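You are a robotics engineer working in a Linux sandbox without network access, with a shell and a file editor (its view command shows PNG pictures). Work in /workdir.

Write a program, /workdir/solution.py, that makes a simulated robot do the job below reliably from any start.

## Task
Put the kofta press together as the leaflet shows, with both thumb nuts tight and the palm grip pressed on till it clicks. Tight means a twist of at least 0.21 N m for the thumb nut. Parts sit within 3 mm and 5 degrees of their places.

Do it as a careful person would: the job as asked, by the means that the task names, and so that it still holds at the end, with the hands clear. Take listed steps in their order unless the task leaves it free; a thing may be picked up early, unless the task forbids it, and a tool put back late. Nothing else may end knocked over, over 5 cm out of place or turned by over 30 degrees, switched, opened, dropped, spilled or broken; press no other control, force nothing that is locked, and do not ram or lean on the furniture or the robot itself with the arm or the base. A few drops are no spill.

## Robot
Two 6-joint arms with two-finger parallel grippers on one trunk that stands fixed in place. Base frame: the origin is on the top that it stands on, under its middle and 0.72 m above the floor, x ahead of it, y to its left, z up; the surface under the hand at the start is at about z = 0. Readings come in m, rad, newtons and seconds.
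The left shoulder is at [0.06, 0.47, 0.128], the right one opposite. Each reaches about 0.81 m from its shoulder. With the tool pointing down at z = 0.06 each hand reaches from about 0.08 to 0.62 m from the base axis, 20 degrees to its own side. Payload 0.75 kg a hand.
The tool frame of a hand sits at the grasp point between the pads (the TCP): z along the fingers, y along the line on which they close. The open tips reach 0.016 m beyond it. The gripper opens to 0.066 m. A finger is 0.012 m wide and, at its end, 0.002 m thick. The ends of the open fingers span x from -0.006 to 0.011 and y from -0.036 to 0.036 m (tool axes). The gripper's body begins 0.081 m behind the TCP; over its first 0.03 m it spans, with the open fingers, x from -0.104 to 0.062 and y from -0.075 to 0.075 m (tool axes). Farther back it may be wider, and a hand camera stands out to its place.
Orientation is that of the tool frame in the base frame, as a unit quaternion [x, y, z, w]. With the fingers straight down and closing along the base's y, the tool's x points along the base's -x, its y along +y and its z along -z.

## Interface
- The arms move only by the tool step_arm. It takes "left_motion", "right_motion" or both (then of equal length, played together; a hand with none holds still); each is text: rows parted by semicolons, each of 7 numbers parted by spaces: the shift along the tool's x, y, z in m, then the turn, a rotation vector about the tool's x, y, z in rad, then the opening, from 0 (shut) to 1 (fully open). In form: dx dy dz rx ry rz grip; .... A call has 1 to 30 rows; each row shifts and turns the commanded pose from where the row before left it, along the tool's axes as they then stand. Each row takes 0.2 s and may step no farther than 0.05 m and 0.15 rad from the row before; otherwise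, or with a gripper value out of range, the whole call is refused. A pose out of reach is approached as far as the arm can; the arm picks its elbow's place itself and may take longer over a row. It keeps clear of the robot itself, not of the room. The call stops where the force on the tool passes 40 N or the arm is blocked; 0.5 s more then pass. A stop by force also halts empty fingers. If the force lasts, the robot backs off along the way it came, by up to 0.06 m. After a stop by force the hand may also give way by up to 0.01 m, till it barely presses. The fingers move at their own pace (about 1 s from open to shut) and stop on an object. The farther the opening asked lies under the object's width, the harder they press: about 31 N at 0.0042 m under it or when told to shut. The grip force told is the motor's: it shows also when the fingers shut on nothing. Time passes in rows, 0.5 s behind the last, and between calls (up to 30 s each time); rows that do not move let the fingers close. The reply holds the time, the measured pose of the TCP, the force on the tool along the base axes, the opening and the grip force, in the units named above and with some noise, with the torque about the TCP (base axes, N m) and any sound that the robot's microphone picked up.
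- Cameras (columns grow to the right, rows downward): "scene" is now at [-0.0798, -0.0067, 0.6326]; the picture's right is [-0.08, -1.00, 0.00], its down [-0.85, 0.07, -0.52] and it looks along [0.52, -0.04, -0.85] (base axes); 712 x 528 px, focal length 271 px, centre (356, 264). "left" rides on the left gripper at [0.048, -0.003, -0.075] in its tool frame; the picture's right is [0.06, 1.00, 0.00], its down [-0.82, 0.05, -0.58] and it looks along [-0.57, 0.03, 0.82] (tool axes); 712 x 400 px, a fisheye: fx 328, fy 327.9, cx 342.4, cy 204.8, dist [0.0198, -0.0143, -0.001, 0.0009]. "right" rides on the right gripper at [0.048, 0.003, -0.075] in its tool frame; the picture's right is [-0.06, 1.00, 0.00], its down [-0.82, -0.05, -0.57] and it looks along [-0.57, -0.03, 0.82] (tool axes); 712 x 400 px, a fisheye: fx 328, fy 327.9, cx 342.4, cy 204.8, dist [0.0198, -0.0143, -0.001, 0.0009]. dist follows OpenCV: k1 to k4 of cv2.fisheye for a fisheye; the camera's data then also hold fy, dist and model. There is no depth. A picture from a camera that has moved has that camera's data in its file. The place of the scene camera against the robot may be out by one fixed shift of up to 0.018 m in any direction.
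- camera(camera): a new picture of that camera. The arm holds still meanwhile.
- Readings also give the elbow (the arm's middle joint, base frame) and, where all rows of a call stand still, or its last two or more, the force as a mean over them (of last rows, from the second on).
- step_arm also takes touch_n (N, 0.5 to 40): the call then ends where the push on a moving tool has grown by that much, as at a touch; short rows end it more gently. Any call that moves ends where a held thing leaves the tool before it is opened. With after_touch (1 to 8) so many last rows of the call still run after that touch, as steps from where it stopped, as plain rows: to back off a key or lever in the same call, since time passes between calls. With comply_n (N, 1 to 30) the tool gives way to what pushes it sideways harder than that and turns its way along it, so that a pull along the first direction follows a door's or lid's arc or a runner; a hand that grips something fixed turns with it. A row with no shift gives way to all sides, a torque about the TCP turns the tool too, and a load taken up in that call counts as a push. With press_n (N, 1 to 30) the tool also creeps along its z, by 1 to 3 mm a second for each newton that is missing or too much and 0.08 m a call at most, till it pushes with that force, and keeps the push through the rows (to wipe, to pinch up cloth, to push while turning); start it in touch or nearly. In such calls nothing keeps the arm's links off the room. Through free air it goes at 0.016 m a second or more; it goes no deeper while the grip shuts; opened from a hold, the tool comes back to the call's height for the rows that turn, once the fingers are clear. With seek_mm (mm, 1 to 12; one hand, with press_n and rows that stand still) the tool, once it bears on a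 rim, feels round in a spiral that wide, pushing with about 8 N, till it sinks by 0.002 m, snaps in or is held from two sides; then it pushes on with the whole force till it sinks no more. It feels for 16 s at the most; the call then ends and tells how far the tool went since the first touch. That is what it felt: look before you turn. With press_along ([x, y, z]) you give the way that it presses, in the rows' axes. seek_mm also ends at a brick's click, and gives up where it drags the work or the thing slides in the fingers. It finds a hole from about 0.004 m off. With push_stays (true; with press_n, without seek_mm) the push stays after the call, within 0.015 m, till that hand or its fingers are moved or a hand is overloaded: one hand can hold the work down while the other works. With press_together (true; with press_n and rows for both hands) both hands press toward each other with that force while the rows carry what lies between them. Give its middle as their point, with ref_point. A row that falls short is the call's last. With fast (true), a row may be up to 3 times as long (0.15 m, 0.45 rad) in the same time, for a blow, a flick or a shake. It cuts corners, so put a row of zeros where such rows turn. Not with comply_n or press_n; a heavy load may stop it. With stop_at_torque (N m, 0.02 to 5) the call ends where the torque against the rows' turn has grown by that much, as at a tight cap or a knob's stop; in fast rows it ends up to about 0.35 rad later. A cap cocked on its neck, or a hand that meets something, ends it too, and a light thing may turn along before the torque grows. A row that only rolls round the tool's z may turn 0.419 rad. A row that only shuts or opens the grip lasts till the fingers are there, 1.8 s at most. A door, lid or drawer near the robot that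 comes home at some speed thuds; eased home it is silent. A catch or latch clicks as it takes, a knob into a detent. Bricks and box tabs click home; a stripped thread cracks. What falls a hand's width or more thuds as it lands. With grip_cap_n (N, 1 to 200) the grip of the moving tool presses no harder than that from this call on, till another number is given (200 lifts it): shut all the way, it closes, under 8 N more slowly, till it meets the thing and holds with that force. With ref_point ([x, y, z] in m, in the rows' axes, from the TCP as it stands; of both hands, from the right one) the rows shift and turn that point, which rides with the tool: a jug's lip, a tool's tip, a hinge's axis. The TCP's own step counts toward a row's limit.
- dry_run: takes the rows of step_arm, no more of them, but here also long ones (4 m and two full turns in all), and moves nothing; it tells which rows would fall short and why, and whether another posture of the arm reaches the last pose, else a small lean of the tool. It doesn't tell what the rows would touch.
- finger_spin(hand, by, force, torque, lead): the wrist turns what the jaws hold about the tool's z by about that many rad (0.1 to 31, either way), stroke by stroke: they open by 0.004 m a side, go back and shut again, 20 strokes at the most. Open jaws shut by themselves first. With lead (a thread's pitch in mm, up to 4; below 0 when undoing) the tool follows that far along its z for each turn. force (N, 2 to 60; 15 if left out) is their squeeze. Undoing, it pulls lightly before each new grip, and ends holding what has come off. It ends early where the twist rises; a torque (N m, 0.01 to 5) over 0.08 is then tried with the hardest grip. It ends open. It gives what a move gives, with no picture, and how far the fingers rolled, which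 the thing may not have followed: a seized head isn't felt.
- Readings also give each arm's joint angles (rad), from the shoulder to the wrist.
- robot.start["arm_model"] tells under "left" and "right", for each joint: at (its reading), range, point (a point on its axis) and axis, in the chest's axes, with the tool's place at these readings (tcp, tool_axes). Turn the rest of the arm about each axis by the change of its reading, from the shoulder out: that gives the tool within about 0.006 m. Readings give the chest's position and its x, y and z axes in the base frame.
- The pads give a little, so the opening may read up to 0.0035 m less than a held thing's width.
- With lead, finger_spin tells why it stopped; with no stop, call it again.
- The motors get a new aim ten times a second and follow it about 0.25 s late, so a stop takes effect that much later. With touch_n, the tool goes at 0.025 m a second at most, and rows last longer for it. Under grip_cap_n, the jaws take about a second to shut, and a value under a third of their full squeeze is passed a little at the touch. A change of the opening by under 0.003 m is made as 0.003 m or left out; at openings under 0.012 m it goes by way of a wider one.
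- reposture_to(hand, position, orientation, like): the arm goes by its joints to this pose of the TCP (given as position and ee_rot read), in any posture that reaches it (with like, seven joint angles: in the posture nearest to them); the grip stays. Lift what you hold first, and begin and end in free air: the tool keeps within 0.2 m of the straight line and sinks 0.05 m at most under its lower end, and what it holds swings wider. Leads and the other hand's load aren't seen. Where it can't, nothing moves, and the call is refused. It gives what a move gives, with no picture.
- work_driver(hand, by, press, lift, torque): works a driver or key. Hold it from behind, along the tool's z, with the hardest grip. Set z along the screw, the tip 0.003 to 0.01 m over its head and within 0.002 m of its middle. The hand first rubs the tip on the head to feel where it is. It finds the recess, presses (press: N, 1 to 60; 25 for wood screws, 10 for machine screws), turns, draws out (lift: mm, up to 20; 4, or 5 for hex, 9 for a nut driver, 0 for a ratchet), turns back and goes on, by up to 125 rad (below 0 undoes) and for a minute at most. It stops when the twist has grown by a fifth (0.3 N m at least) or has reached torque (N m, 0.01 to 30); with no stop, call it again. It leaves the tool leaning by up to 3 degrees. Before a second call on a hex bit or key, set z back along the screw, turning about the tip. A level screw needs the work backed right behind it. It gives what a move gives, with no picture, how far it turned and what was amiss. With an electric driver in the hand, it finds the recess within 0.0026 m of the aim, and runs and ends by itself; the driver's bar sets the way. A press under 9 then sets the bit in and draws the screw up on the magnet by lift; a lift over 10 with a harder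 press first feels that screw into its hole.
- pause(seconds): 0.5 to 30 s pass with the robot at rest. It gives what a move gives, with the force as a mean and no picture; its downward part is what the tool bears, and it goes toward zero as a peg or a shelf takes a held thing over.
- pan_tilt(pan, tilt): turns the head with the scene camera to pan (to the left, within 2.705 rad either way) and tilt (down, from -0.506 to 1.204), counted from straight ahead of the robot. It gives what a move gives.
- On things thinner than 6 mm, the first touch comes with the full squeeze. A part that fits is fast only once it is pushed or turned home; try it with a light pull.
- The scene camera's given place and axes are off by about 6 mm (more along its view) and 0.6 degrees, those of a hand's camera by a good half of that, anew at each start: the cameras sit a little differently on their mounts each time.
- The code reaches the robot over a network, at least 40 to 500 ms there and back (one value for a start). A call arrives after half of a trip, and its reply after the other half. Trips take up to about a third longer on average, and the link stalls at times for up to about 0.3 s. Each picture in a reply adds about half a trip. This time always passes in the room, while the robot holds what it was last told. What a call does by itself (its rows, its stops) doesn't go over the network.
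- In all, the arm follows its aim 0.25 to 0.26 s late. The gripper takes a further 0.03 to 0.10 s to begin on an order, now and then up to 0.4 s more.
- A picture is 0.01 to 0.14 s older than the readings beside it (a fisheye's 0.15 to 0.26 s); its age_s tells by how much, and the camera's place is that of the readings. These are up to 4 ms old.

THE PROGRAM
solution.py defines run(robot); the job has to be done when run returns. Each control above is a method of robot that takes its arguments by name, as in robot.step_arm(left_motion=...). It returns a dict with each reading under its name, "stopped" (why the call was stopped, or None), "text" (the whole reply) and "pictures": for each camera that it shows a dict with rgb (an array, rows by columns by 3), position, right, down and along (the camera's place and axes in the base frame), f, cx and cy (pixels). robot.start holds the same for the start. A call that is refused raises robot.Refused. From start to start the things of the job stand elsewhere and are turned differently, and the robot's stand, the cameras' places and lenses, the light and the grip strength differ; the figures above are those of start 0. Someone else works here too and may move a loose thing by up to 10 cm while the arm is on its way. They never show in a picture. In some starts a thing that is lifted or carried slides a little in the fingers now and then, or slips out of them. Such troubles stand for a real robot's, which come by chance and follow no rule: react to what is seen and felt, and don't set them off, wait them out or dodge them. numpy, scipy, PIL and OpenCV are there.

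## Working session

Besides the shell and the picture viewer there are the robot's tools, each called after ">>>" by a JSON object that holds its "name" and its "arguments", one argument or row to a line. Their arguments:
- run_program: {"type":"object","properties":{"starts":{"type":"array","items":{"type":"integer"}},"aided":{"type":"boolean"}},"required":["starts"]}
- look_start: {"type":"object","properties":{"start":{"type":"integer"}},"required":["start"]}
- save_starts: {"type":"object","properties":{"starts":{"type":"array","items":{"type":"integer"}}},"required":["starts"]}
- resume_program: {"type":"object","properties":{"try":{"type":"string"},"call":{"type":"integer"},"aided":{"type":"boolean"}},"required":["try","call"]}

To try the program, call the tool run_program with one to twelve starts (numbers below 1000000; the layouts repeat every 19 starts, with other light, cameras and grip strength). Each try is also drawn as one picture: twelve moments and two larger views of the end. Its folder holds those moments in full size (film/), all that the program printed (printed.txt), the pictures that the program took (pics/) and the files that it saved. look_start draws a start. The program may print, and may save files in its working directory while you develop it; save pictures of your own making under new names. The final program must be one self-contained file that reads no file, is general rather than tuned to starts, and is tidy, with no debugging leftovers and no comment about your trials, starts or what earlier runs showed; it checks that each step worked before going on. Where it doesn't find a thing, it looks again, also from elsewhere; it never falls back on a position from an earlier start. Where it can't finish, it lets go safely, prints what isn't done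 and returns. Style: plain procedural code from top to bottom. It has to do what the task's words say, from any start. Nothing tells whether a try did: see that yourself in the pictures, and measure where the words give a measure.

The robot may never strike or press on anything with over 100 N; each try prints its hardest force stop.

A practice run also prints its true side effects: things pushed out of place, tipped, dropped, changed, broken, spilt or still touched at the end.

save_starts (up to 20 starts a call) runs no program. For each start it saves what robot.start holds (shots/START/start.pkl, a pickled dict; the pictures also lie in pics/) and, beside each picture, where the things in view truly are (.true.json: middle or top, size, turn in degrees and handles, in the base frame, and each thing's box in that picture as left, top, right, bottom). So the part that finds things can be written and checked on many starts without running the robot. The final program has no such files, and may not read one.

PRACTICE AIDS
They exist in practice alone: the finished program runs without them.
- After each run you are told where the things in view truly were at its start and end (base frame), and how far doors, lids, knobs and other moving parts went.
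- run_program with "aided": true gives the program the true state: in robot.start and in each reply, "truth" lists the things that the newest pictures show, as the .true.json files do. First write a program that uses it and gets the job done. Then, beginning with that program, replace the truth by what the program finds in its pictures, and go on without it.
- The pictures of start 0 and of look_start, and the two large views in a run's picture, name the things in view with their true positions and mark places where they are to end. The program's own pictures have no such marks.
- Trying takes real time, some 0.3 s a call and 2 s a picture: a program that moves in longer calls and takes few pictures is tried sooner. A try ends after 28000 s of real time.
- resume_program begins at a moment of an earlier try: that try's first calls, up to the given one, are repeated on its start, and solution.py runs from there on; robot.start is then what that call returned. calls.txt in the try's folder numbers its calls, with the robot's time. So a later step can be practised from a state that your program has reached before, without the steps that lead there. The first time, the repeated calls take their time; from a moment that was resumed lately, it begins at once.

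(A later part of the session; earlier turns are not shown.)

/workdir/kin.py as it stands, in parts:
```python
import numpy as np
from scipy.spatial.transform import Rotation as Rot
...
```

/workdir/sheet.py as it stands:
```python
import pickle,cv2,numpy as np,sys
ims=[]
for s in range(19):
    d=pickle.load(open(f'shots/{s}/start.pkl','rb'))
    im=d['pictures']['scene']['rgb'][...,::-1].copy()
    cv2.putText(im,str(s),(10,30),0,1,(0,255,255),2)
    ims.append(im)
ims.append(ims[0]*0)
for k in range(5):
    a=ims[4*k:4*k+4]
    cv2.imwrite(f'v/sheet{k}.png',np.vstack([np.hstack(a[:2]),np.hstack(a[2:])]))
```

View /workdir/v/a.png

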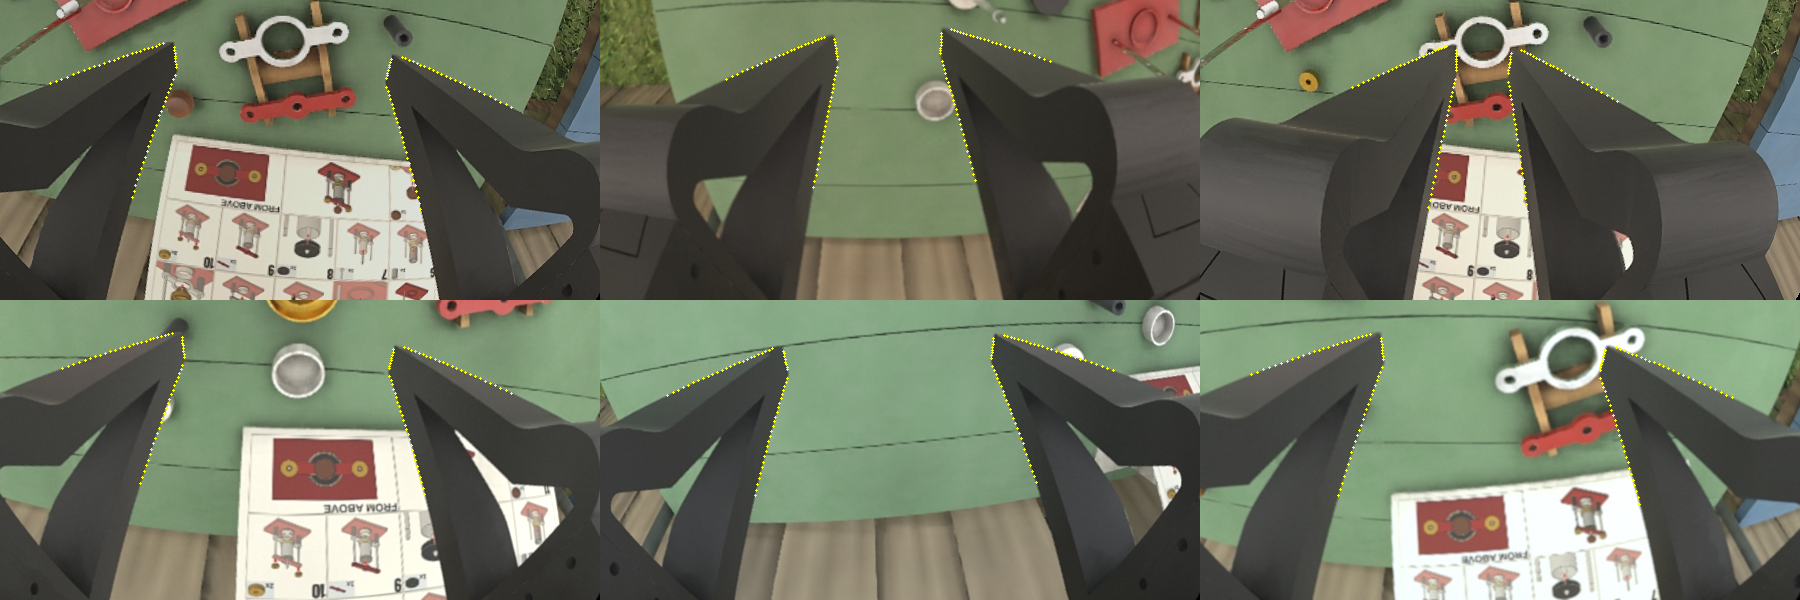

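```bash
mkdir -p /workdir/src /workdir/old; cd /workdir; mv cal*.py fing.py cal*.pkl head0.py kin.py sheet.py old/; cat > src/a_geometry.py <<'E'
"""Assembles the kofta press.

The program keeps one Gaussian estimate of the arms' errors, the cameras' mounts and the places of all
things, and sharpens it by fitting the things' edges in each picture. Every part is then picked, measured
in the hand, and set down along a path that was checked against that estimate.
"""
import itertools
from types import SimpleNamespace

import cv2
import numpy as np

MM = 0.001
DEG = np.pi / 180
UP = np.array([0.0, 0.0, 1.0])
SIDE = {"left": 1, "right": -1}
W = SimpleNamespace()  # all that is known about the robot and the table


class Trouble(Exception):
    """A step did not work out."""


# ---------------------------------------------------------------- poses (4 x 4 matrices)

def shift(x=0.0, y=0.0, z=0.0):
    T = np.eye(4)
    T[:3, 3] = x, y, z
    return T


def twist(v):
    """The pose with the shift v[:3] and the rotation vector v[3:]."""
    T = shift(*v[:3])
    T[:3, :3] = cv2.Rodrigues(np.array(v[3:], float))[0]
    return T


def turn(axis, angle):
    i, j = {"x": (1, 2), "y": (2, 0), "z": (0, 1)}[axis]
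    T = np.eye(4)
    T[i, i] = T[j, j] = np.cos(angle)
    T[j, i] = np.sin(angle)
    T[i, j] = -T[j, i]
    return T


def inverse(T):
    return np.linalg.inv(T)


def apply(T, points):
    return np.asarray(points, float) @ T[:3, :3].T + T[:3, 3]


def unit(v):
    return v / (np.linalg.norm(v, axis=-1, keepdims=True) + 1e-12)


def rotation_between(A, B):
    """The rotation vector, in the base frame, that turns pose A into pose B."""
    return Rotation.from_matrix(B[:3, :3] @ A[:3, :3].T).as_rotvec()


def moved(T, by, rotation=(0.0, 0.0, 0.0)):
    """T shifted, and turned about its own origin, along the axes of the base frame."""
    out = twist([0, 0, 0, *rotation]) @ T
    out[:3, 3] = T[:3, 3] + by
    return out


def blend(A, B, share):
    return moved(A, (B[:3, 3] - A[:3, 3]) * share, rotation_between(A, B) * share)


def heading(T):
    return np.arctan2(T[1, 0], T[0, 0])


def lean(T):
    return np.arccos(np.clip(T[2, 2], -1, 1))


def wrap(angle):
    return (angle + np.pi) % (2 * np.pi) - np.pi


def pointing(yaw, tilt=0.0):
    """A tool pointing down, its camera looking toward yaw, then tilted so that the fingers reach that way."""
    return turn("z", yaw) @ turn("y", np.pi - tilt)


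E
sed -i 's/^import numpy as np$/import numpy as np\nfrom scipy.spatial.transform import Rotation/' src/a_geometry.py
cat > src/b_shapes.py <<'E'
# ---------------------------------------------------------------- the things (sizes in mm)

ROD_X = 62.5 * MM
PLATE = 12 * MM
ROD_TOP = 193 * MM
ANY, RED, LIGHT, DARK = (0, 0, 0), (-1, 1, 0), (-0.5, 0, -0.5), (0, 1, 0)  # colour change out of a piece


def lathe(profile, x=0.0, y=0.0, edge=ANY, plain=()):
    """A turned piece: (radius, height) corners, up the outside and down the inside.

    The corners numbered in plain show no edge in a picture.
    """
    profile = np.array(profile, float) * MM
    low, high = profile[:, 1].min(), profile[:, 1].max()
    return SimpleNamespace(profile=profile, centre=np.array([x * MM, y * MM, (low + high) / 2]), edge=edge,
                           half=np.array([profile[:, 0].max()] * 2 + [(high - low) / 2]), plain=plain)


def tube(outer, inner, low, high, x=0.0, y=0.0, **how):
    return lathe([(outer, low), (outer, high), (inner, high), (inner, low)], x, y, **how)


def block(length, width, low, high, x=0.0, y=0.0, edge=ANY, ends=True):
    return SimpleNamespace(profile=None, centre=np.array([x, y, (low + high) / 2]) * MM, edge=edge, ends=ends,
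                           half=np.array([length, width, high - low]) * MM / 2)


def bar(ring, bore, width, edge):
    """The cradle and the yoke: a ring with two arms that end in eyes for the rods."""
    reach = np.sqrt(ring ** 2 - width ** 2 / 4)
    return [tube(ring, bore, 0, 8, edge=edge)] + [
        piece for s in (-1, 1) for piece in (
            tube(12.5, 5, 0, 8, x=s * ROD_X / MM, edge=edge),
            block(54 - reach, width, 0, 8, x=s * (54 + reach) / 2, edge=edge, ends=False))]


SHAPES = {
    "base": [block(180, 110, 0, 12, edge=RED), tube(29, 26, 12, 16)] + [
        piece for s in (-1, 1) for piece in (
            tube(4, 0, 12, 177, x=s * ROD_X / MM, plain=(0, 1)),
            lathe([(4, 177), (4, 191), (2.5, 193), (0, 193), (0, 177)], x=s * ROD_X / MM, edge=LIGHT, plain=(0, 1)))],
    "cup": [lathe([(25, 0), (25, 20), (22, 20), (22, 3), (0, 3), (0, 0)])],
    "sleeve": [tube(10, 5, 0, 50)],
    "cradle": bar(31.5, 23.5, 18, ANY),
    "nozzle": [lathe([(10, 0), (22, 22), (22, 28), (29.5, 28), (29.5, 44), (27, 44), (26, 32), (19, 32), (7, 0)])],
    "barrel": [tube(25.5, 23.5, 0, 80)],
    "piston": [tube(22.5, 0, 0, 14), tube(5, 0, 14, 120), tube(3.5, 0, 120, 132)],
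    "guide": [lathe([(23, 0), (23, 9), (28, 9), (28, 17), (5.5, 17), (5.5, 0)])],
    "yoke": bar(18, 6, 22, ANY),
    "nut": [tube(15, 4, 0, 14)],
    "grip": [lathe([(14, 0), (19, 8), (19, 18), (12, 25), (0, 27), (0, 0)])],
    "board": [block(240, 90, 0, 12), tube(33, 24, 12, 44, x=-75), tube(4, 0, 12, 30, x=25), tube(4, 0, 12, 30, x=75)],
    "rest": [block(12, 156, 0, 16, x=-42), block(12, 156, 0, 16, x=42), block(72, 40, 0, 8)],
}


def piece_edges(piece, eye, gap):
    """Points on the rims and outlines of a piece as seen from eye, their tangents, and the normals that face out."""
    eye = eye - piece.centre * [1, 1, 0]
    lines = []  # (points, tangent, outward direction, is an outline)

    def straight(a, b, out, outline):
        count = max(1, int(np.linalg.norm(b - a) / gap))
        lines.append((a + (b - a) * ((np.arange(count) + 0.5) / count)[:, None], unit(b - a), out, outline))

    if piece.profile is None:
        axes, centre = np.eye(3), piece.centre * UP
        for along in range(3 if piece.ends else 1):
            i, j = (along + 1) % 3, (along + 2) % 3
            for a, b in itertools.product((-1, 1), repeat=2):
                middle = centre + piece.half * (a * axes[i] + b * axes[j])
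                outline = a * (eye - middle)[i] * b * (eye - middle)[j] < 0
                straight(middle - piece.half * axes[along], middle + piece.half * axes[along],
                         a * axes[i] + b * axes[j], outline)
    else:
        corners = piece.profile
        sides = np.roll(corners, -1, 0) - corners
        normals = unit(sides[:, ::-1] * [1, -1])
        for k, (r, z) in enumerate(corners):
            if r > 0 and k not in piece.plain:
                angle = np.linspace(0, 2 * np.pi, max(10, int(2 * np.pi * r / gap)), endpoint=False)
                radial = np.stack([np.cos(angle), np.sin(angle), 0 * angle], 1)
                points = r * radial + z * UP
                a, b = (n[0] * radial + n[1] * UP for n in (normals[k - 1], normals[k]))
                outline = (a * (eye - points)).sum(1) * (b * (eye - points)).sum(1) < 0
                lines.append((points, np.cross(UP, radial), a + b, outline))
            if sides[k, 1] > 0:
                cosine = (r + sides[k, 0] * (eye[2] - z) / sides[k, 1]) / (np.hypot(*eye[:2]) + 1e-9)
                for s in (-1, 1) if abs(cosine) < 1 else ():
                    angle = np.arctan2(eye[1], eye[0]) + s * np.arccos(cosine)
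                    radial = np.array([np.cos(angle), np.sin(angle), 0])
                    start = r * radial + z * UP
                    straight(start, start + sides[k, 0] * radial + sides[k, 1] * UP, radial, True)
    points = np.vstack([line[0] for line in lines]) + piece.centre * [1, 1, 0]
    tangents, outward = (np.vstack([np.broadcast_to(line[i], line[0].shape) for line in lines]) for i in (1, 2))
    outline = np.concatenate([np.broadcast_to(line[3], len(line[0])) for line in lines])
    return points, tangents, outward, outline


def piece_hides(piece, eye, points):
    """Which of the points a piece hides from the eye."""
    ray = eye - points
    first = 0.6 * MM / np.linalg.norm(ray, axis=1)
    with np.errstate(divide="ignore", invalid="ignore"):
        if piece.profile is None:
            a, b = ((piece.centre + s * (piece.half - 0.1 * MM) - points) / ray for s in (-1, 1))
            return np.maximum(np.minimum(a, b).max(1), first) < np.minimum(np.maximum(a, b).min(1), 1)
        p = points - piece.centre * [1, 1, 0]
        hidden = np.zeros(len(points), bool)
        for (r0, z0), (r1, z1) in zip(piece.profile, np.roll(piece.profile, -1, 0)):
            if z0 == z1:
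                t = (z0 - p[:, 2]) / ray[:, 2]
                r = np.hypot(*(p[:, :2] + t[:, None] * ray[:, :2]).T)
                hidden |= (t > first) & (t < 1) & (r > min(r0, r1)) & (r < max(r0, r1) - 0.1 * MM)
            elif r0 + r1 > 0:
                slope = (r1 - r0) / (z1 - z0)
                r, dr = r0 - np.sign(z1 - z0) * 0.1 * MM + slope * (p[:, 2] - z0), slope * ray[:, 2]
                a = (ray[:, :2] ** 2).sum(1) - dr ** 2
                b = (ray[:, :2] * p[:, :2]).sum(1) - r * dr
                root = np.sqrt(b * b - a * ((p[:, :2] ** 2).sum(1) - r ** 2))
                for t in ((-b - root) / a, (-b + root) / a):
                    z = p[:, 2] + t * ray[:, 2]
                    hidden |= (t > first) & (t < 1) & (z > min(z0, z1)) & (z < max(z0, z1))
    return hidden


def piece_distance(piece, points):
    """How far the points lie from the solid block or cylinder round a piece (below 0: inside)."""
    d = np.abs(points - piece.centre)
    if piece.profile is None:
        d -= piece.half
    else:
        d = np.stack([np.hypot(d[..., 0], d[..., 1]), d[..., 2]], -1) - piece.half[1:]
    return np.linalg.norm(np.maximum(d, 0), axis=-1) + np.minimum(d.max(-1), 0)


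E
cat > src/c_estimate.py <<'E'
# ---------------------------------------------------------------- the arms

UPPER_ARM = np.array([0.05955, 0.0, 0.3])
FOREARM, HAND, FULL_OPENING = 0.3, 0.2, 0.0661
JOINT_RANGE = np.array([[-3.05, 3.05], [-1.81, 1.22], [0.035, 3.1], [-3.05, 3.05], [-1.83, 2.19], [-3.05, 3.05]])


def shoulder(hand):
    return np.array([0.06, 0.47 * SIDE[hand], 0.128])


def links(hand, q):
    """The poses of the elbow, the wrist and the tool at the joint angles q."""
    s = -SIDE[hand]
    elbow = shift(*shoulder(hand)) @ turn("z", s * q[0]) @ turn("y", q[1]) @ shift(*UPPER_ARM)
    wrist = elbow @ turn("y", q[2] - np.pi / 2) @ shift(FOREARM) @ turn("x", s * q[3])
    return elbow, wrist, wrist @ turn("y", q[4]) @ turn("x", s * q[5]) @ shift(HAND) @ turn("y", np.pi / 2)


def joints(hand, T):
    """The joint angles that give the tool pose T, or None beyond the arm's reach."""
    wrist = T[:3, 3] - HAND * T[:3, 2] - shoulder(hand)
    upper, d = np.linalg.norm(UPPER_ARM), np.linalg.norm(wrist)
    if not 0.02 < d < upper + FOREARM:
        return None
    yaw = np.arctan2(wrist[1], wrist[0])
    rise = np.arcsin(wrist[2] / d) + np.arccos((upper ** 2 + d ** 2 - FOREARM ** 2) / (2 * upper * d))
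    pitch = np.pi - np.arccos((upper ** 2 + FOREARM ** 2 - d ** 2) / (2 * upper * FOREARM)) - rise
    q1 = np.arctan2(UPPER_ARM[2], UPPER_ARM[0]) - rise
    M = (turn("z", yaw) @ turn("y", pitch)).T @ T @ turn("y", -np.pi / 2)
    s = -SIDE[hand]
    return np.array([s * yaw, q1, pitch - q1 + np.pi / 2, s * np.arctan2(M[1, 0], -M[2, 0]),
                     np.arccos(np.clip(M[0, 0], -1, 1)), s * np.arctan2(M[0, 1], M[0, 2])])


def nominal_mount(hand):
    s = SIDE[hand]
    along = unit(np.array([-0.5735, 0.0345 * s, 0.8185]))
    down = unit(np.cross(along, [0.06 * s, 0.998, 0]))
    T = shift(0.048, -0.003 * s, -0.0745)
    T[:3, :3] = np.stack([np.cross(down, along), down, along], 1)
    return T


# ---------------------------------------------------------------- the estimate

ARM_SPREAD = np.r_[[0.025, 0.015, 0.015, 0.05, 0.05, 0.07], [6 * MM] * 3, 0.006, 0.006, 0.01, 0.01]
MOUNT_SPREAD = np.r_[[3 * MM] * 3, [0.25 * DEG] * 3]
WOBBLE_SPREAD = np.r_[[0.8 * MM] * 3, [0.15 * DEG] * 3]


def new_unknown(name, spread):
    """Starts the named errors afresh at zero, with the given spread."""
    if name not in W.slot:
        W.slot[name] = np.arange(len(spread)) + len(W.x)
        W.x, W.P = np.pad(W.x, (0, len(spread))), np.pad(W.P, (0, len(spread)))
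    i = W.slot[name]
    W.x[i], W.P[i], W.P[:, i] = 0, 0, 0
    W.P[i, i] = np.square(spread)


def loosen(name, spread):
    i = W.slot[name]
    W.P[i, i] += np.square(spread)


def true_tool(hand, q, x):
    """Where the tool truly is while the motors read q: offsets in the joints, sag, and a local wobble."""
    e = x[W.slot[hand]]
    elbow, wrist, tool = links(hand, q)
    outward = elbow[:3, 1][[1, 0]] * [1, -1]
    levers = [(tool[:2, 3] - point[:2]) @ outward / 0.4 for point in (shoulder(hand), elbow[:3, 3])]
    droop = np.cross(tool[:3, 2], -UP)
    sag = np.r_[0, levers, droop @ wrist[:3, 0], droop @ wrist[:3, 1], 0] * np.r_[0, e[9:], 0]
    wobble = x[W.slot[hand + " wobble"]]
    return moved(links(hand, q + e[:6] + sag)[2], e[6:9] + wobble[:3], wobble[3:])


def tool_pose(hand):
    return true_tool(hand, joints(hand, W.arm[hand].read), W.x)


def as_read(hand, T):
    """The pose that the motors have to read for the tool to be truly at T."""
    guess = T
    for _ in range(4):
        q = joints(hand, guess)
        if q is None:
            raise Trouble("a pose is out of reach")
        true = true_tool(hand, q, W.x)
        guess = moved(guess, T[:3, 3] - true[:3, 3], rotation_between(true, T))
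    return guess


def put(name, kind, T, spread, holder=None):
    """Notes that a thing is at T, give or take spread: in the base frame, in a hand, or on another thing."""
    W.things[name] = SimpleNamespace(kind=kind, anchor=T, holder=holder)
    new_unknown(name, spread)


def local_pose(name, x):
    error = x[W.slot[name]]
    return moved(W.things[name].anchor, error[:3], error[3:6])


def pose_of(name, x=None):
    x = W.x if x is None else x
    holder = W.things[name].holder
    if holder in SIDE:
        return true_tool(holder, joints(holder, W.arm[holder].read), x) @ local_pose(name, x)
    return pose_of(holder, x) @ local_pose(name, x) if holder else local_pose(name, x)


def unknowns_of(name):
    """The names of all errors that bear on the pose of a thing, a hand or the head."""
    if name in SIDE:
        return [name, name + " wobble", name + " mount"]
    holder = W.things[name].holder if name in W.things else None
    return [name] + (unknowns_of(holder) if holder else [])


E
```

```text
(no output)
```

```bash
cd /workdir; ls; ls src old v runs | head -120; cat src/a_geometry.py
```

```text
old
pics
runs
shots
solution.py
src
start0
v
vis.py
old:
cal004.pkl
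cal004b.pkl
cal1.py
cal2.py
cal3.py
cal4.py
cal5.py
cal6.py
fing.py
head0.py
kin.py
sheet.py

runs:
002_start0
003_start0
004_start0
005_start0
005_start1
006_start0

src:
a_geometry.py
b_shapes.py
c_estimate.py

v:
a.png
b.png
sheet0.png
sheet1.png
sheet2.png
sheet3.png
sheet4.png
"""Assembles the kofta press.

The program keeps one Gaussian estimate of the arms' errors, the cameras' mounts and the places of all
things, and sharpens it by fitting the things' edges in each picture. Every part is then picked, measured
in the hand, and set down along a path that was checked against that estimate.
"""
import itertools
from types import SimpleNamespace

import cv2
import numpy as np
from scipy.spatial.transform import Rotation

MM = 0.001
DEG = np.pi / 180
UP = np.array([0.0, 0.0, 1.0])
SIDE = {"left": 1, "right": -1}
W = SimpleNamespace()  # all that is known about the robot and the table


class Trouble(Exception):
    """A step did not work out."""


# ---------------------------------------------------------------- poses (4 x 4 matrices)

def shift(x=0.0, y=0.0, z=0.0):
    T = np.eye(4)
    T[:3, 3] = x, y, z
    return T


def twist(v):
    """The pose with the shift v[:3] and the rotation vector v[3:]."""
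    T = shift(*v[:3])
    T[:3, :3] = cv2.Rodrigues(np.array(v[3:], float))[0]
    return T


def turn(axis, angle):
    i, j = {"x": (1, 2), "y": (2, 0), "z": (0, 1)}[axis]
    T = np.eye(4)
    T[i, i] = T[j, j] = np.cos(angle)
    T[j, i] = np.sin(angle)
    T[i, j] = -T[j, i]
    return T


def inverse(T):
    return np.linalg.inv(T)


def apply(T, points):
    return np.asarray(points, float) @ T[:3, :3].T + T[:3, 3]


def unit(v):
    return v / (np.linalg.norm(v, axis=-1, keepdims=True) + 1e-12)


def rotation_between(A, B):
    """The rotation vector, in the base frame, that turns pose A into pose B."""
    return Rotation.from_matrix(B[:3, :3] @ A[:3, :3].T).as_rotvec()


def moved(T, by, rotation=(0.0, 0.0, 0.0)):
    """T shifted, and turned about its own origin, along the axes of the base frame."""
    out = twist([0, 0, 0, *rotation]) @ T
    out[:3, 3] = T[:3, 3] + by
    return out


def blend(A, B, share):
    return moved(A, (B[:3, 3] - A[:3, 3]) * share, rotation_between(A, B) * share)


def heading(T):
    return np.arctan2(T[1, 0], T[0, 0])


def lean(T):
    return np.arccos(np.clip(T[2, 2], -1, 1))


def wrap(angle):
    return (angle + np.pi) % (2 * np.pi) - np.pi


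def pointing(yaw, tilt=0.0):
    """A tool pointing down, its camera looking toward yaw, then tilted so that the fingers reach that way."""
    return turn("z", yaw) @ turn("y", np.pi - tilt)
```

```bash
cd /workdir; cat src/b_shapes.py; cat src/c_estimate.py; cat vis.py
```

```text
# ---------------------------------------------------------------- the things (sizes in mm)

ROD_X = 62.5 * MM
PLATE = 12 * MM
ROD_TOP = 193 * MM
ANY, RED, LIGHT, DARK = (0, 0, 0), (-1, 1, 0), (-0.5, 0, -0.5), (0, 1, 0)  # colour change out of a piece


def lathe(profile, x=0.0, y=0.0, edge=ANY, plain=()):
    """A turned piece: (radius, height) corners, up the outside and down the inside.

    The corners numbered in plain show no edge in a picture.
    """
    profile = np.array(profile, float) * MM
    low, high = profile[:, 1].min(), profile[:, 1].max()
    return SimpleNamespace(profile=profile, centre=np.array([x * MM, y * MM, (low + high) / 2]), edge=edge,
                           half=np.array([profile[:, 0].max()] * 2 + [(high - low) / 2]), plain=plain)


def tube(outer, inner, low, high, x=0.0, y=0.0, **how):
    return lathe([(outer, low), (outer, high), (inner, high), (inner, low)], x, y, **how)


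def block(length, width, low, high, x=0.0, y=0.0, edge=ANY, ends=True):
    return SimpleNamespace(profile=None, centre=np.array([x, y, (low + high) / 2]) * MM, edge=edge, ends=ends,
                           half=np.array([length, width, high - low]) * MM / 2)


def bar(ring, bore, width, edge):
    """The cradle and the yoke: a ring with two arms that end in eyes for the rods."""
    reach = np.sqrt(ring ** 2 - width ** 2 / 4)
    return [tube(ring, bore, 0, 8, edge=edge)] + [
        piece for s in (-1, 1) for piece in (
            tube(12.5, 5, 0, 8, x=s * ROD_X / MM, edge=edge),
            block(54 - reach, width, 0, 8, x=s * (54 + reach) / 2, edge=edge, ends=False))]


SHAPES = {
    "base": [block(180, 110, 0, 12, edge=RED), tube(29, 26, 12, 16)] + [
        piece for s in (-1, 1) for piece in (
            tube(4, 0, 12, 177, x=s * ROD_X / MM, plain=(0, 1)),
            lathe([(4, 177), (4, 191), (2.5, 193), (0, 193), (0, 177)], x=s * ROD_X / MM, edge=LIGHT, plain=(0, 1)))],
    "cup": [lathe([(25, 0), (25, 20), (22, 20), (22, 3), (0, 3), (0, 0)])],
    "sleeve": [tube(10, 5, 0, 50)],
    "cradle": bar(31.5, 23.5, 18, ANY),
    "nozzle": [lathe([(10, 0), (22, 22), (22, 28), (29.5, 28), (29.5, 44), (27, 44), (26, 32), (19, 32), (7, 0)])],
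    "barrel": [tube(25.5, 23.5, 0, 80)],
    "piston": [tube(22.5, 0, 0, 14), tube(5, 0, 14, 120), tube(3.5, 0, 120, 132)],
    "guide": [lathe([(23, 0), (23, 9), (28, 9), (28, 17), (5.5, 17), (5.5, 0)])],
    "yoke": bar(18, 6, 22, ANY),
    "nut": [tube(15, 4, 0, 14)],
    "grip": [lathe([(14, 0), (19, 8), (19, 18), (12, 25), (0, 27), (0, 0)])],
    "board": [block(240, 90, 0, 12), tube(33, 24, 12, 44, x=-75), tube(4, 0, 12, 30, x=25), tube(4, 0, 12, 30, x=75)],
    "rest": [block(12, 156, 0, 16, x=-42), block(12, 156, 0, 16, x=42), block(72, 40, 0, 8)],
}


def piece_edges(piece, eye, gap):
    """Points on the rims and outlines of a piece as seen from eye, their tangents, and the normals that face out."""
    eye = eye - piece.centre * [1, 1, 0]
    lines = []  # (points, tangent, outward direction, is an outline)

    def straight(a, b, out, outline):
        count = max(1, int(np.linalg.norm(b - a) / gap))
        lines.append((a + (b - a) * ((np.arange(count) + 0.5) / count)[:, None], unit(b - a), out, outline))

    if piece.profile is None:
        axes, centre = np.eye(3), piece.centre * UP
        for along in range(3 if piece.ends else 1):
            i, j = (along + 1) % 3, (along + 2) % 3
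            for a, b in itertools.product((-1, 1), repeat=2):
                middle = centre + piece.half * (a * axes[i] + b * axes[j])
                outline = a * (eye - middle)[i] * b * (eye - middle)[j] < 0
                straight(middle - piece.half * axes[along], middle + piece.half * axes[along],
                         a * axes[i] + b * axes[j], outline)
    else:
        corners = piece.profile
        sides = np.roll(corners, -1, 0) - corners
        normals = unit(sides[:, ::-1] * [1, -1])
        for k, (r, z) in enumerate(corners):
            if r > 0 and k not in piece.plain:
                angle = np.linspace(0, 2 * np.pi, max(10, int(2 * np.pi * r / gap)), endpoint=False)
                radial = np.stack([np.cos(angle), np.sin(angle), 0 * angle], 1)
                points = r * radial + z * UP
                a, b = (n[0] * radial + n[1] * UP for n in (normals[k - 1], normals[k]))
                outline = (a * (eye - points)).sum(1) * (b * (eye - points)).sum(1) < 0
                lines.append((points, np.cross(UP, radial), a + b, outline))
            if sides[k, 1] > 0:
                cosine = (r + sides[k, 0] * (eye[2] - z) / sides[k, 1]) / (np.hypot(*eye[:2]) + 1e-9)
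                for s in (-1, 1) if abs(cosine) < 1 else ():
                    angle = np.arctan2(eye[1], eye[0]) + s * np.arccos(cosine)
                    radial = np.array([np.cos(angle), np.sin(angle), 0])
                    start = r * radial + z * UP
                    straight(start, start + sides[k, 0] * radial + sides[k, 1] * UP, radial, True)
    points = np.vstack([line[0] for line in lines]) + piece.centre * [1, 1, 0]
    tangents, outward = (np.vstack([np.broadcast_to(line[i], line[0].shape) for line in lines]) for i in (1, 2))
    outline = np.concatenate([np.broadcast_to(line[3], len(line[0])) for line in lines])
    return points, tangents, outward, outline


def piece_hides(piece, eye, points):
    """Which of the points a piece hides from the eye."""
    ray = eye - points
    first = 0.6 * MM / np.linalg.norm(ray, axis=1)
    with np.errstate(divide="ignore", invalid="ignore"):
        if piece.profile is None:
            a, b = ((piece.centre + s * (piece.half - 0.1 * MM) - points) / ray for s in (-1, 1))
            return np.maximum(np.minimum(a, b).max(1), first) < np.minimum(np.maximum(a, b).min(1), 1)
        p = points - piece.centre * [1, 1, 0]
        hidden = np.zeros(len(points), bool)
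        for (r0, z0), (r1, z1) in zip(piece.profile, np.roll(piece.profile, -1, 0)):
            if z0 == z1:
                t = (z0 - p[:, 2]) / ray[:, 2]
                r = np.hypot(*(p[:, :2] + t[:, None] * ray[:, :2]).T)
                hidden |= (t > first) & (t < 1) & (r > min(r0, r1)) & (r < max(r0, r1) - 0.1 * MM)
            elif r0 + r1 > 0:
                slope = (r1 - r0) / (z1 - z0)
                r, dr = r0 - np.sign(z1 - z0) * 0.1 * MM + slope * (p[:, 2] - z0), slope * ray[:, 2]
                a = (ray[:, :2] ** 2).sum(1) - dr ** 2
                b = (ray[:, :2] * p[:, :2]).sum(1) - r * dr
                root = np.sqrt(b * b - a * ((p[:, :2] ** 2).sum(1) - r ** 2))
                for t in ((-b - root) / a, (-b + root) / a):
                    z = p[:, 2] + t * ray[:, 2]
                    hidden |= (t > first) & (t < 1) & (z > min(z0, z1)) & (z < max(z0, z1))
    return hidden


def piece_distance(piece, points):
    """How far the points lie from the solid block or cylinder round a piece (below 0: inside)."""
    d = np.abs(points - piece.centre)
    if piece.profile is None:
        d -= piece.half
    else:
        d = np.stack([np.hypot(d[..., 0], d[..., 1]), d[..., 2]], -1) - piece.half[1:]
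    return np.linalg.norm(np.maximum(d, 0), axis=-1) + np.minimum(d.max(-1), 0)


# ---------------------------------------------------------------- the arms

UPPER_ARM = np.array([0.05955, 0.0, 0.3])
FOREARM, HAND, FULL_OPENING = 0.3, 0.2, 0.0661
JOINT_RANGE = np.array([[-3.05, 3.05], [-1.81, 1.22], [0.035, 3.1], [-3.05, 3.05], [-1.83, 2.19], [-3.05, 3.05]])


def shoulder(hand):
    return np.array([0.06, 0.47 * SIDE[hand], 0.128])


def links(hand, q):
    """The poses of the elbow, the wrist and the tool at the joint angles q."""
    s = -SIDE[hand]
    elbow = shift(*shoulder(hand)) @ turn("z", s * q[0]) @ turn("y", q[1]) @ shift(*UPPER_ARM)
    wrist = elbow @ turn("y", q[2] - np.pi / 2) @ shift(FOREARM) @ turn("x", s * q[3])
    return elbow, wrist, wrist @ turn("y", q[4]) @ turn("x", s * q[5]) @ shift(HAND) @ turn("y", np.pi / 2)


def joints(hand, T):
    """The joint angles that give the tool pose T, or None beyond the arm's reach."""
    wrist = T[:3, 3] - HAND * T[:3, 2] - shoulder(hand)
    upper, d = np.linalg.norm(UPPER_ARM), np.linalg.norm(wrist)
    if not 0.02 < d < upper + FOREARM:
        return None
    yaw = np.arctan2(wrist[1], wrist[0])
    rise = np.arcsin(wrist[2] / d) + np.arccos((upper ** 2 + d ** 2 - FOREARM ** 2) / (2 * upper * d))
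    pitch = np.pi - np.arccos((upper ** 2 + FOREARM ** 2 - d ** 2) / (2 * upper * FOREARM)) - rise
    q1 = np.arctan2(UPPER_ARM[2], UPPER_ARM[0]) - rise
    M = (turn("z", yaw) @ turn("y", pitch)).T @ T @ turn("y", -np.pi / 2)
    s = -SIDE[hand]
    return np.array([s * yaw, q1, pitch - q1 + np.pi / 2, s * np.arctan2(M[1, 0], -M[2, 0]),
                     np.arccos(np.clip(M[0, 0], -1, 1)), s * np.arctan2(M[0, 1], M[0, 2])])


def nominal_mount(hand):
    s = SIDE[hand]
    along = unit(np.array([-0.5735, 0.0345 * s, 0.8185]))
    down = unit(np.cross(along, [0.06 * s, 0.998, 0]))
    T = shift(0.048, -0.003 * s, -0.0745)
    T[:3, :3] = np.stack([np.cross(down, along), down, along], 1)
    return T


# ---------------------------------------------------------------- the estimate

ARM_SPREAD = np.r_[[0.025, 0.015, 0.015, 0.05, 0.05, 0.07], [6 * MM] * 3, 0.006, 0.006, 0.01, 0.01]
MOUNT_SPREAD = np.r_[[3 * MM] * 3, [0.25 * DEG] * 3]
WOBBLE_SPREAD = np.r_[[0.8 * MM] * 3, [0.15 * DEG] * 3]


def new_unknown(name, spread):
    """Starts the named errors afresh at zero, with the given spread."""
    if name not in W.slot:
        W.slot[name] = np.arange(len(spread)) + len(W.x)
        W.x, W.P = np.pad(W.x, (0, len(spread))), np.pad(W.P, (0, len(spread)))
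    i = W.slot[name]
    W.x[i], W.P[i], W.P[:, i] = 0, 0, 0
    W.P[i, i] = np.square(spread)


def loosen(name, spread):
    i = W.slot[name]
    W.P[i, i] += np.square(spread)


def true_tool(hand, q, x):
    """Where the tool truly is while the motors read q: offsets in the joints, sag, and a local wobble."""
    e = x[W.slot[hand]]
    elbow, wrist, tool = links(hand, q)
    outward = elbow[:3, 1][[1, 0]] * [1, -1]
    levers = [(tool[:2, 3] - point[:2]) @ outward / 0.4 for point in (shoulder(hand), elbow[:3, 3])]
    droop = np.cross(tool[:3, 2], -UP)
    sag = np.r_[0, levers, droop @ wrist[:3, 0], droop @ wrist[:3, 1], 0] * np.r_[0, e[9:], 0]
    wobble = x[W.slot[hand + " wobble"]]
    return moved(links(hand, q + e[:6] + sag)[2], e[6:9] + wobble[:3], wobble[3:])


def tool_pose(hand):
    return true_tool(hand, joints(hand, W.arm[hand].read), W.x)


def as_read(hand, T):
    """The pose that the motors have to read for the tool to be truly at T."""
    guess = T
    for _ in range(4):
        q = joints(hand, guess)
        if q is None:
            raise Trouble("a pose is out of reach")
        true = true_tool(hand, q, W.x)
        guess = moved(guess, T[:3, 3] - true[:3, 3], rotation_between(true, T))
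    return guess


def put(name, kind, T, spread, holder=None):
    """Notes that a thing is at T, give or take spread: in the base frame, in a hand, or on another thing."""
    W.things[name] = SimpleNamespace(kind=kind, anchor=T, holder=holder)
    new_unknown(name, spread)


def local_pose(name, x):
    error = x[W.slot[name]]
    return moved(W.things[name].anchor, error[:3], error[3:6])


def pose_of(name, x=None):
    x = W.x if x is None else x
    holder = W.things[name].holder
    if holder in SIDE:
        return true_tool(holder, joints(holder, W.arm[holder].read), x) @ local_pose(name, x)
    return pose_of(holder, x) @ local_pose(name, x) if holder else local_pose(name, x)


def unknowns_of(name):
    """The names of all errors that bear on the pose of a thing, a hand or the head."""
    if name in SIDE:
        return [name, name + " wobble", name + " mount"]
    holder = W.things[name].holder if name in W.things else None
    return [name] + (unknowns_of(holder) if holder else [])


import cv2,numpy as np,pickle
def grid(ims,cols,path):
    h=max(i.shape[0] for i in ims);w=max(i.shape[1] for i in ims)
    ims=[cv2.copyMakeBorder(i,0,h-i.shape[0],0,w-i.shape[1],0) for i in ims]
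    while len(ims)%cols: ims.append(ims[0]*0)
    cv2.imwrite(path,np.vstack([np.hstack(ims[i:i+cols]) for i in range(0,len(ims),cols)]))
def project(c,P):
    P=np.atleast_2d(P)-c['position']
    X,Y,Z=P@c['right'],P@c['down'],P@c['along']
    if 'dist' not in c: return np.stack([c['f']*X/Z+c['cx'],c['f']*Y/Z+c['cy']],-1)
    r=np.hypot(X,Y)+1e-12;t=np.arctan2(r,Z);k=c['dist'];t2=t*t
    d=t*(1+t2*(k[0]+t2*(k[1]+t2*(k[2]+t2*k[3]))))/r
    return np.stack([c['f']*X*d+c['cx'],c['fy']*Y*d+c['cy']],-1)
def crop(im,c,r,s):
    M=np.array([[s,0,s*(r-c[0])],[0,s,s*(r-c[1])]],float)
    return cv2.warpAffine(im,M,(int(2*r*s),int(2*r*s)),flags=cv2.INTER_CUBIC)
```

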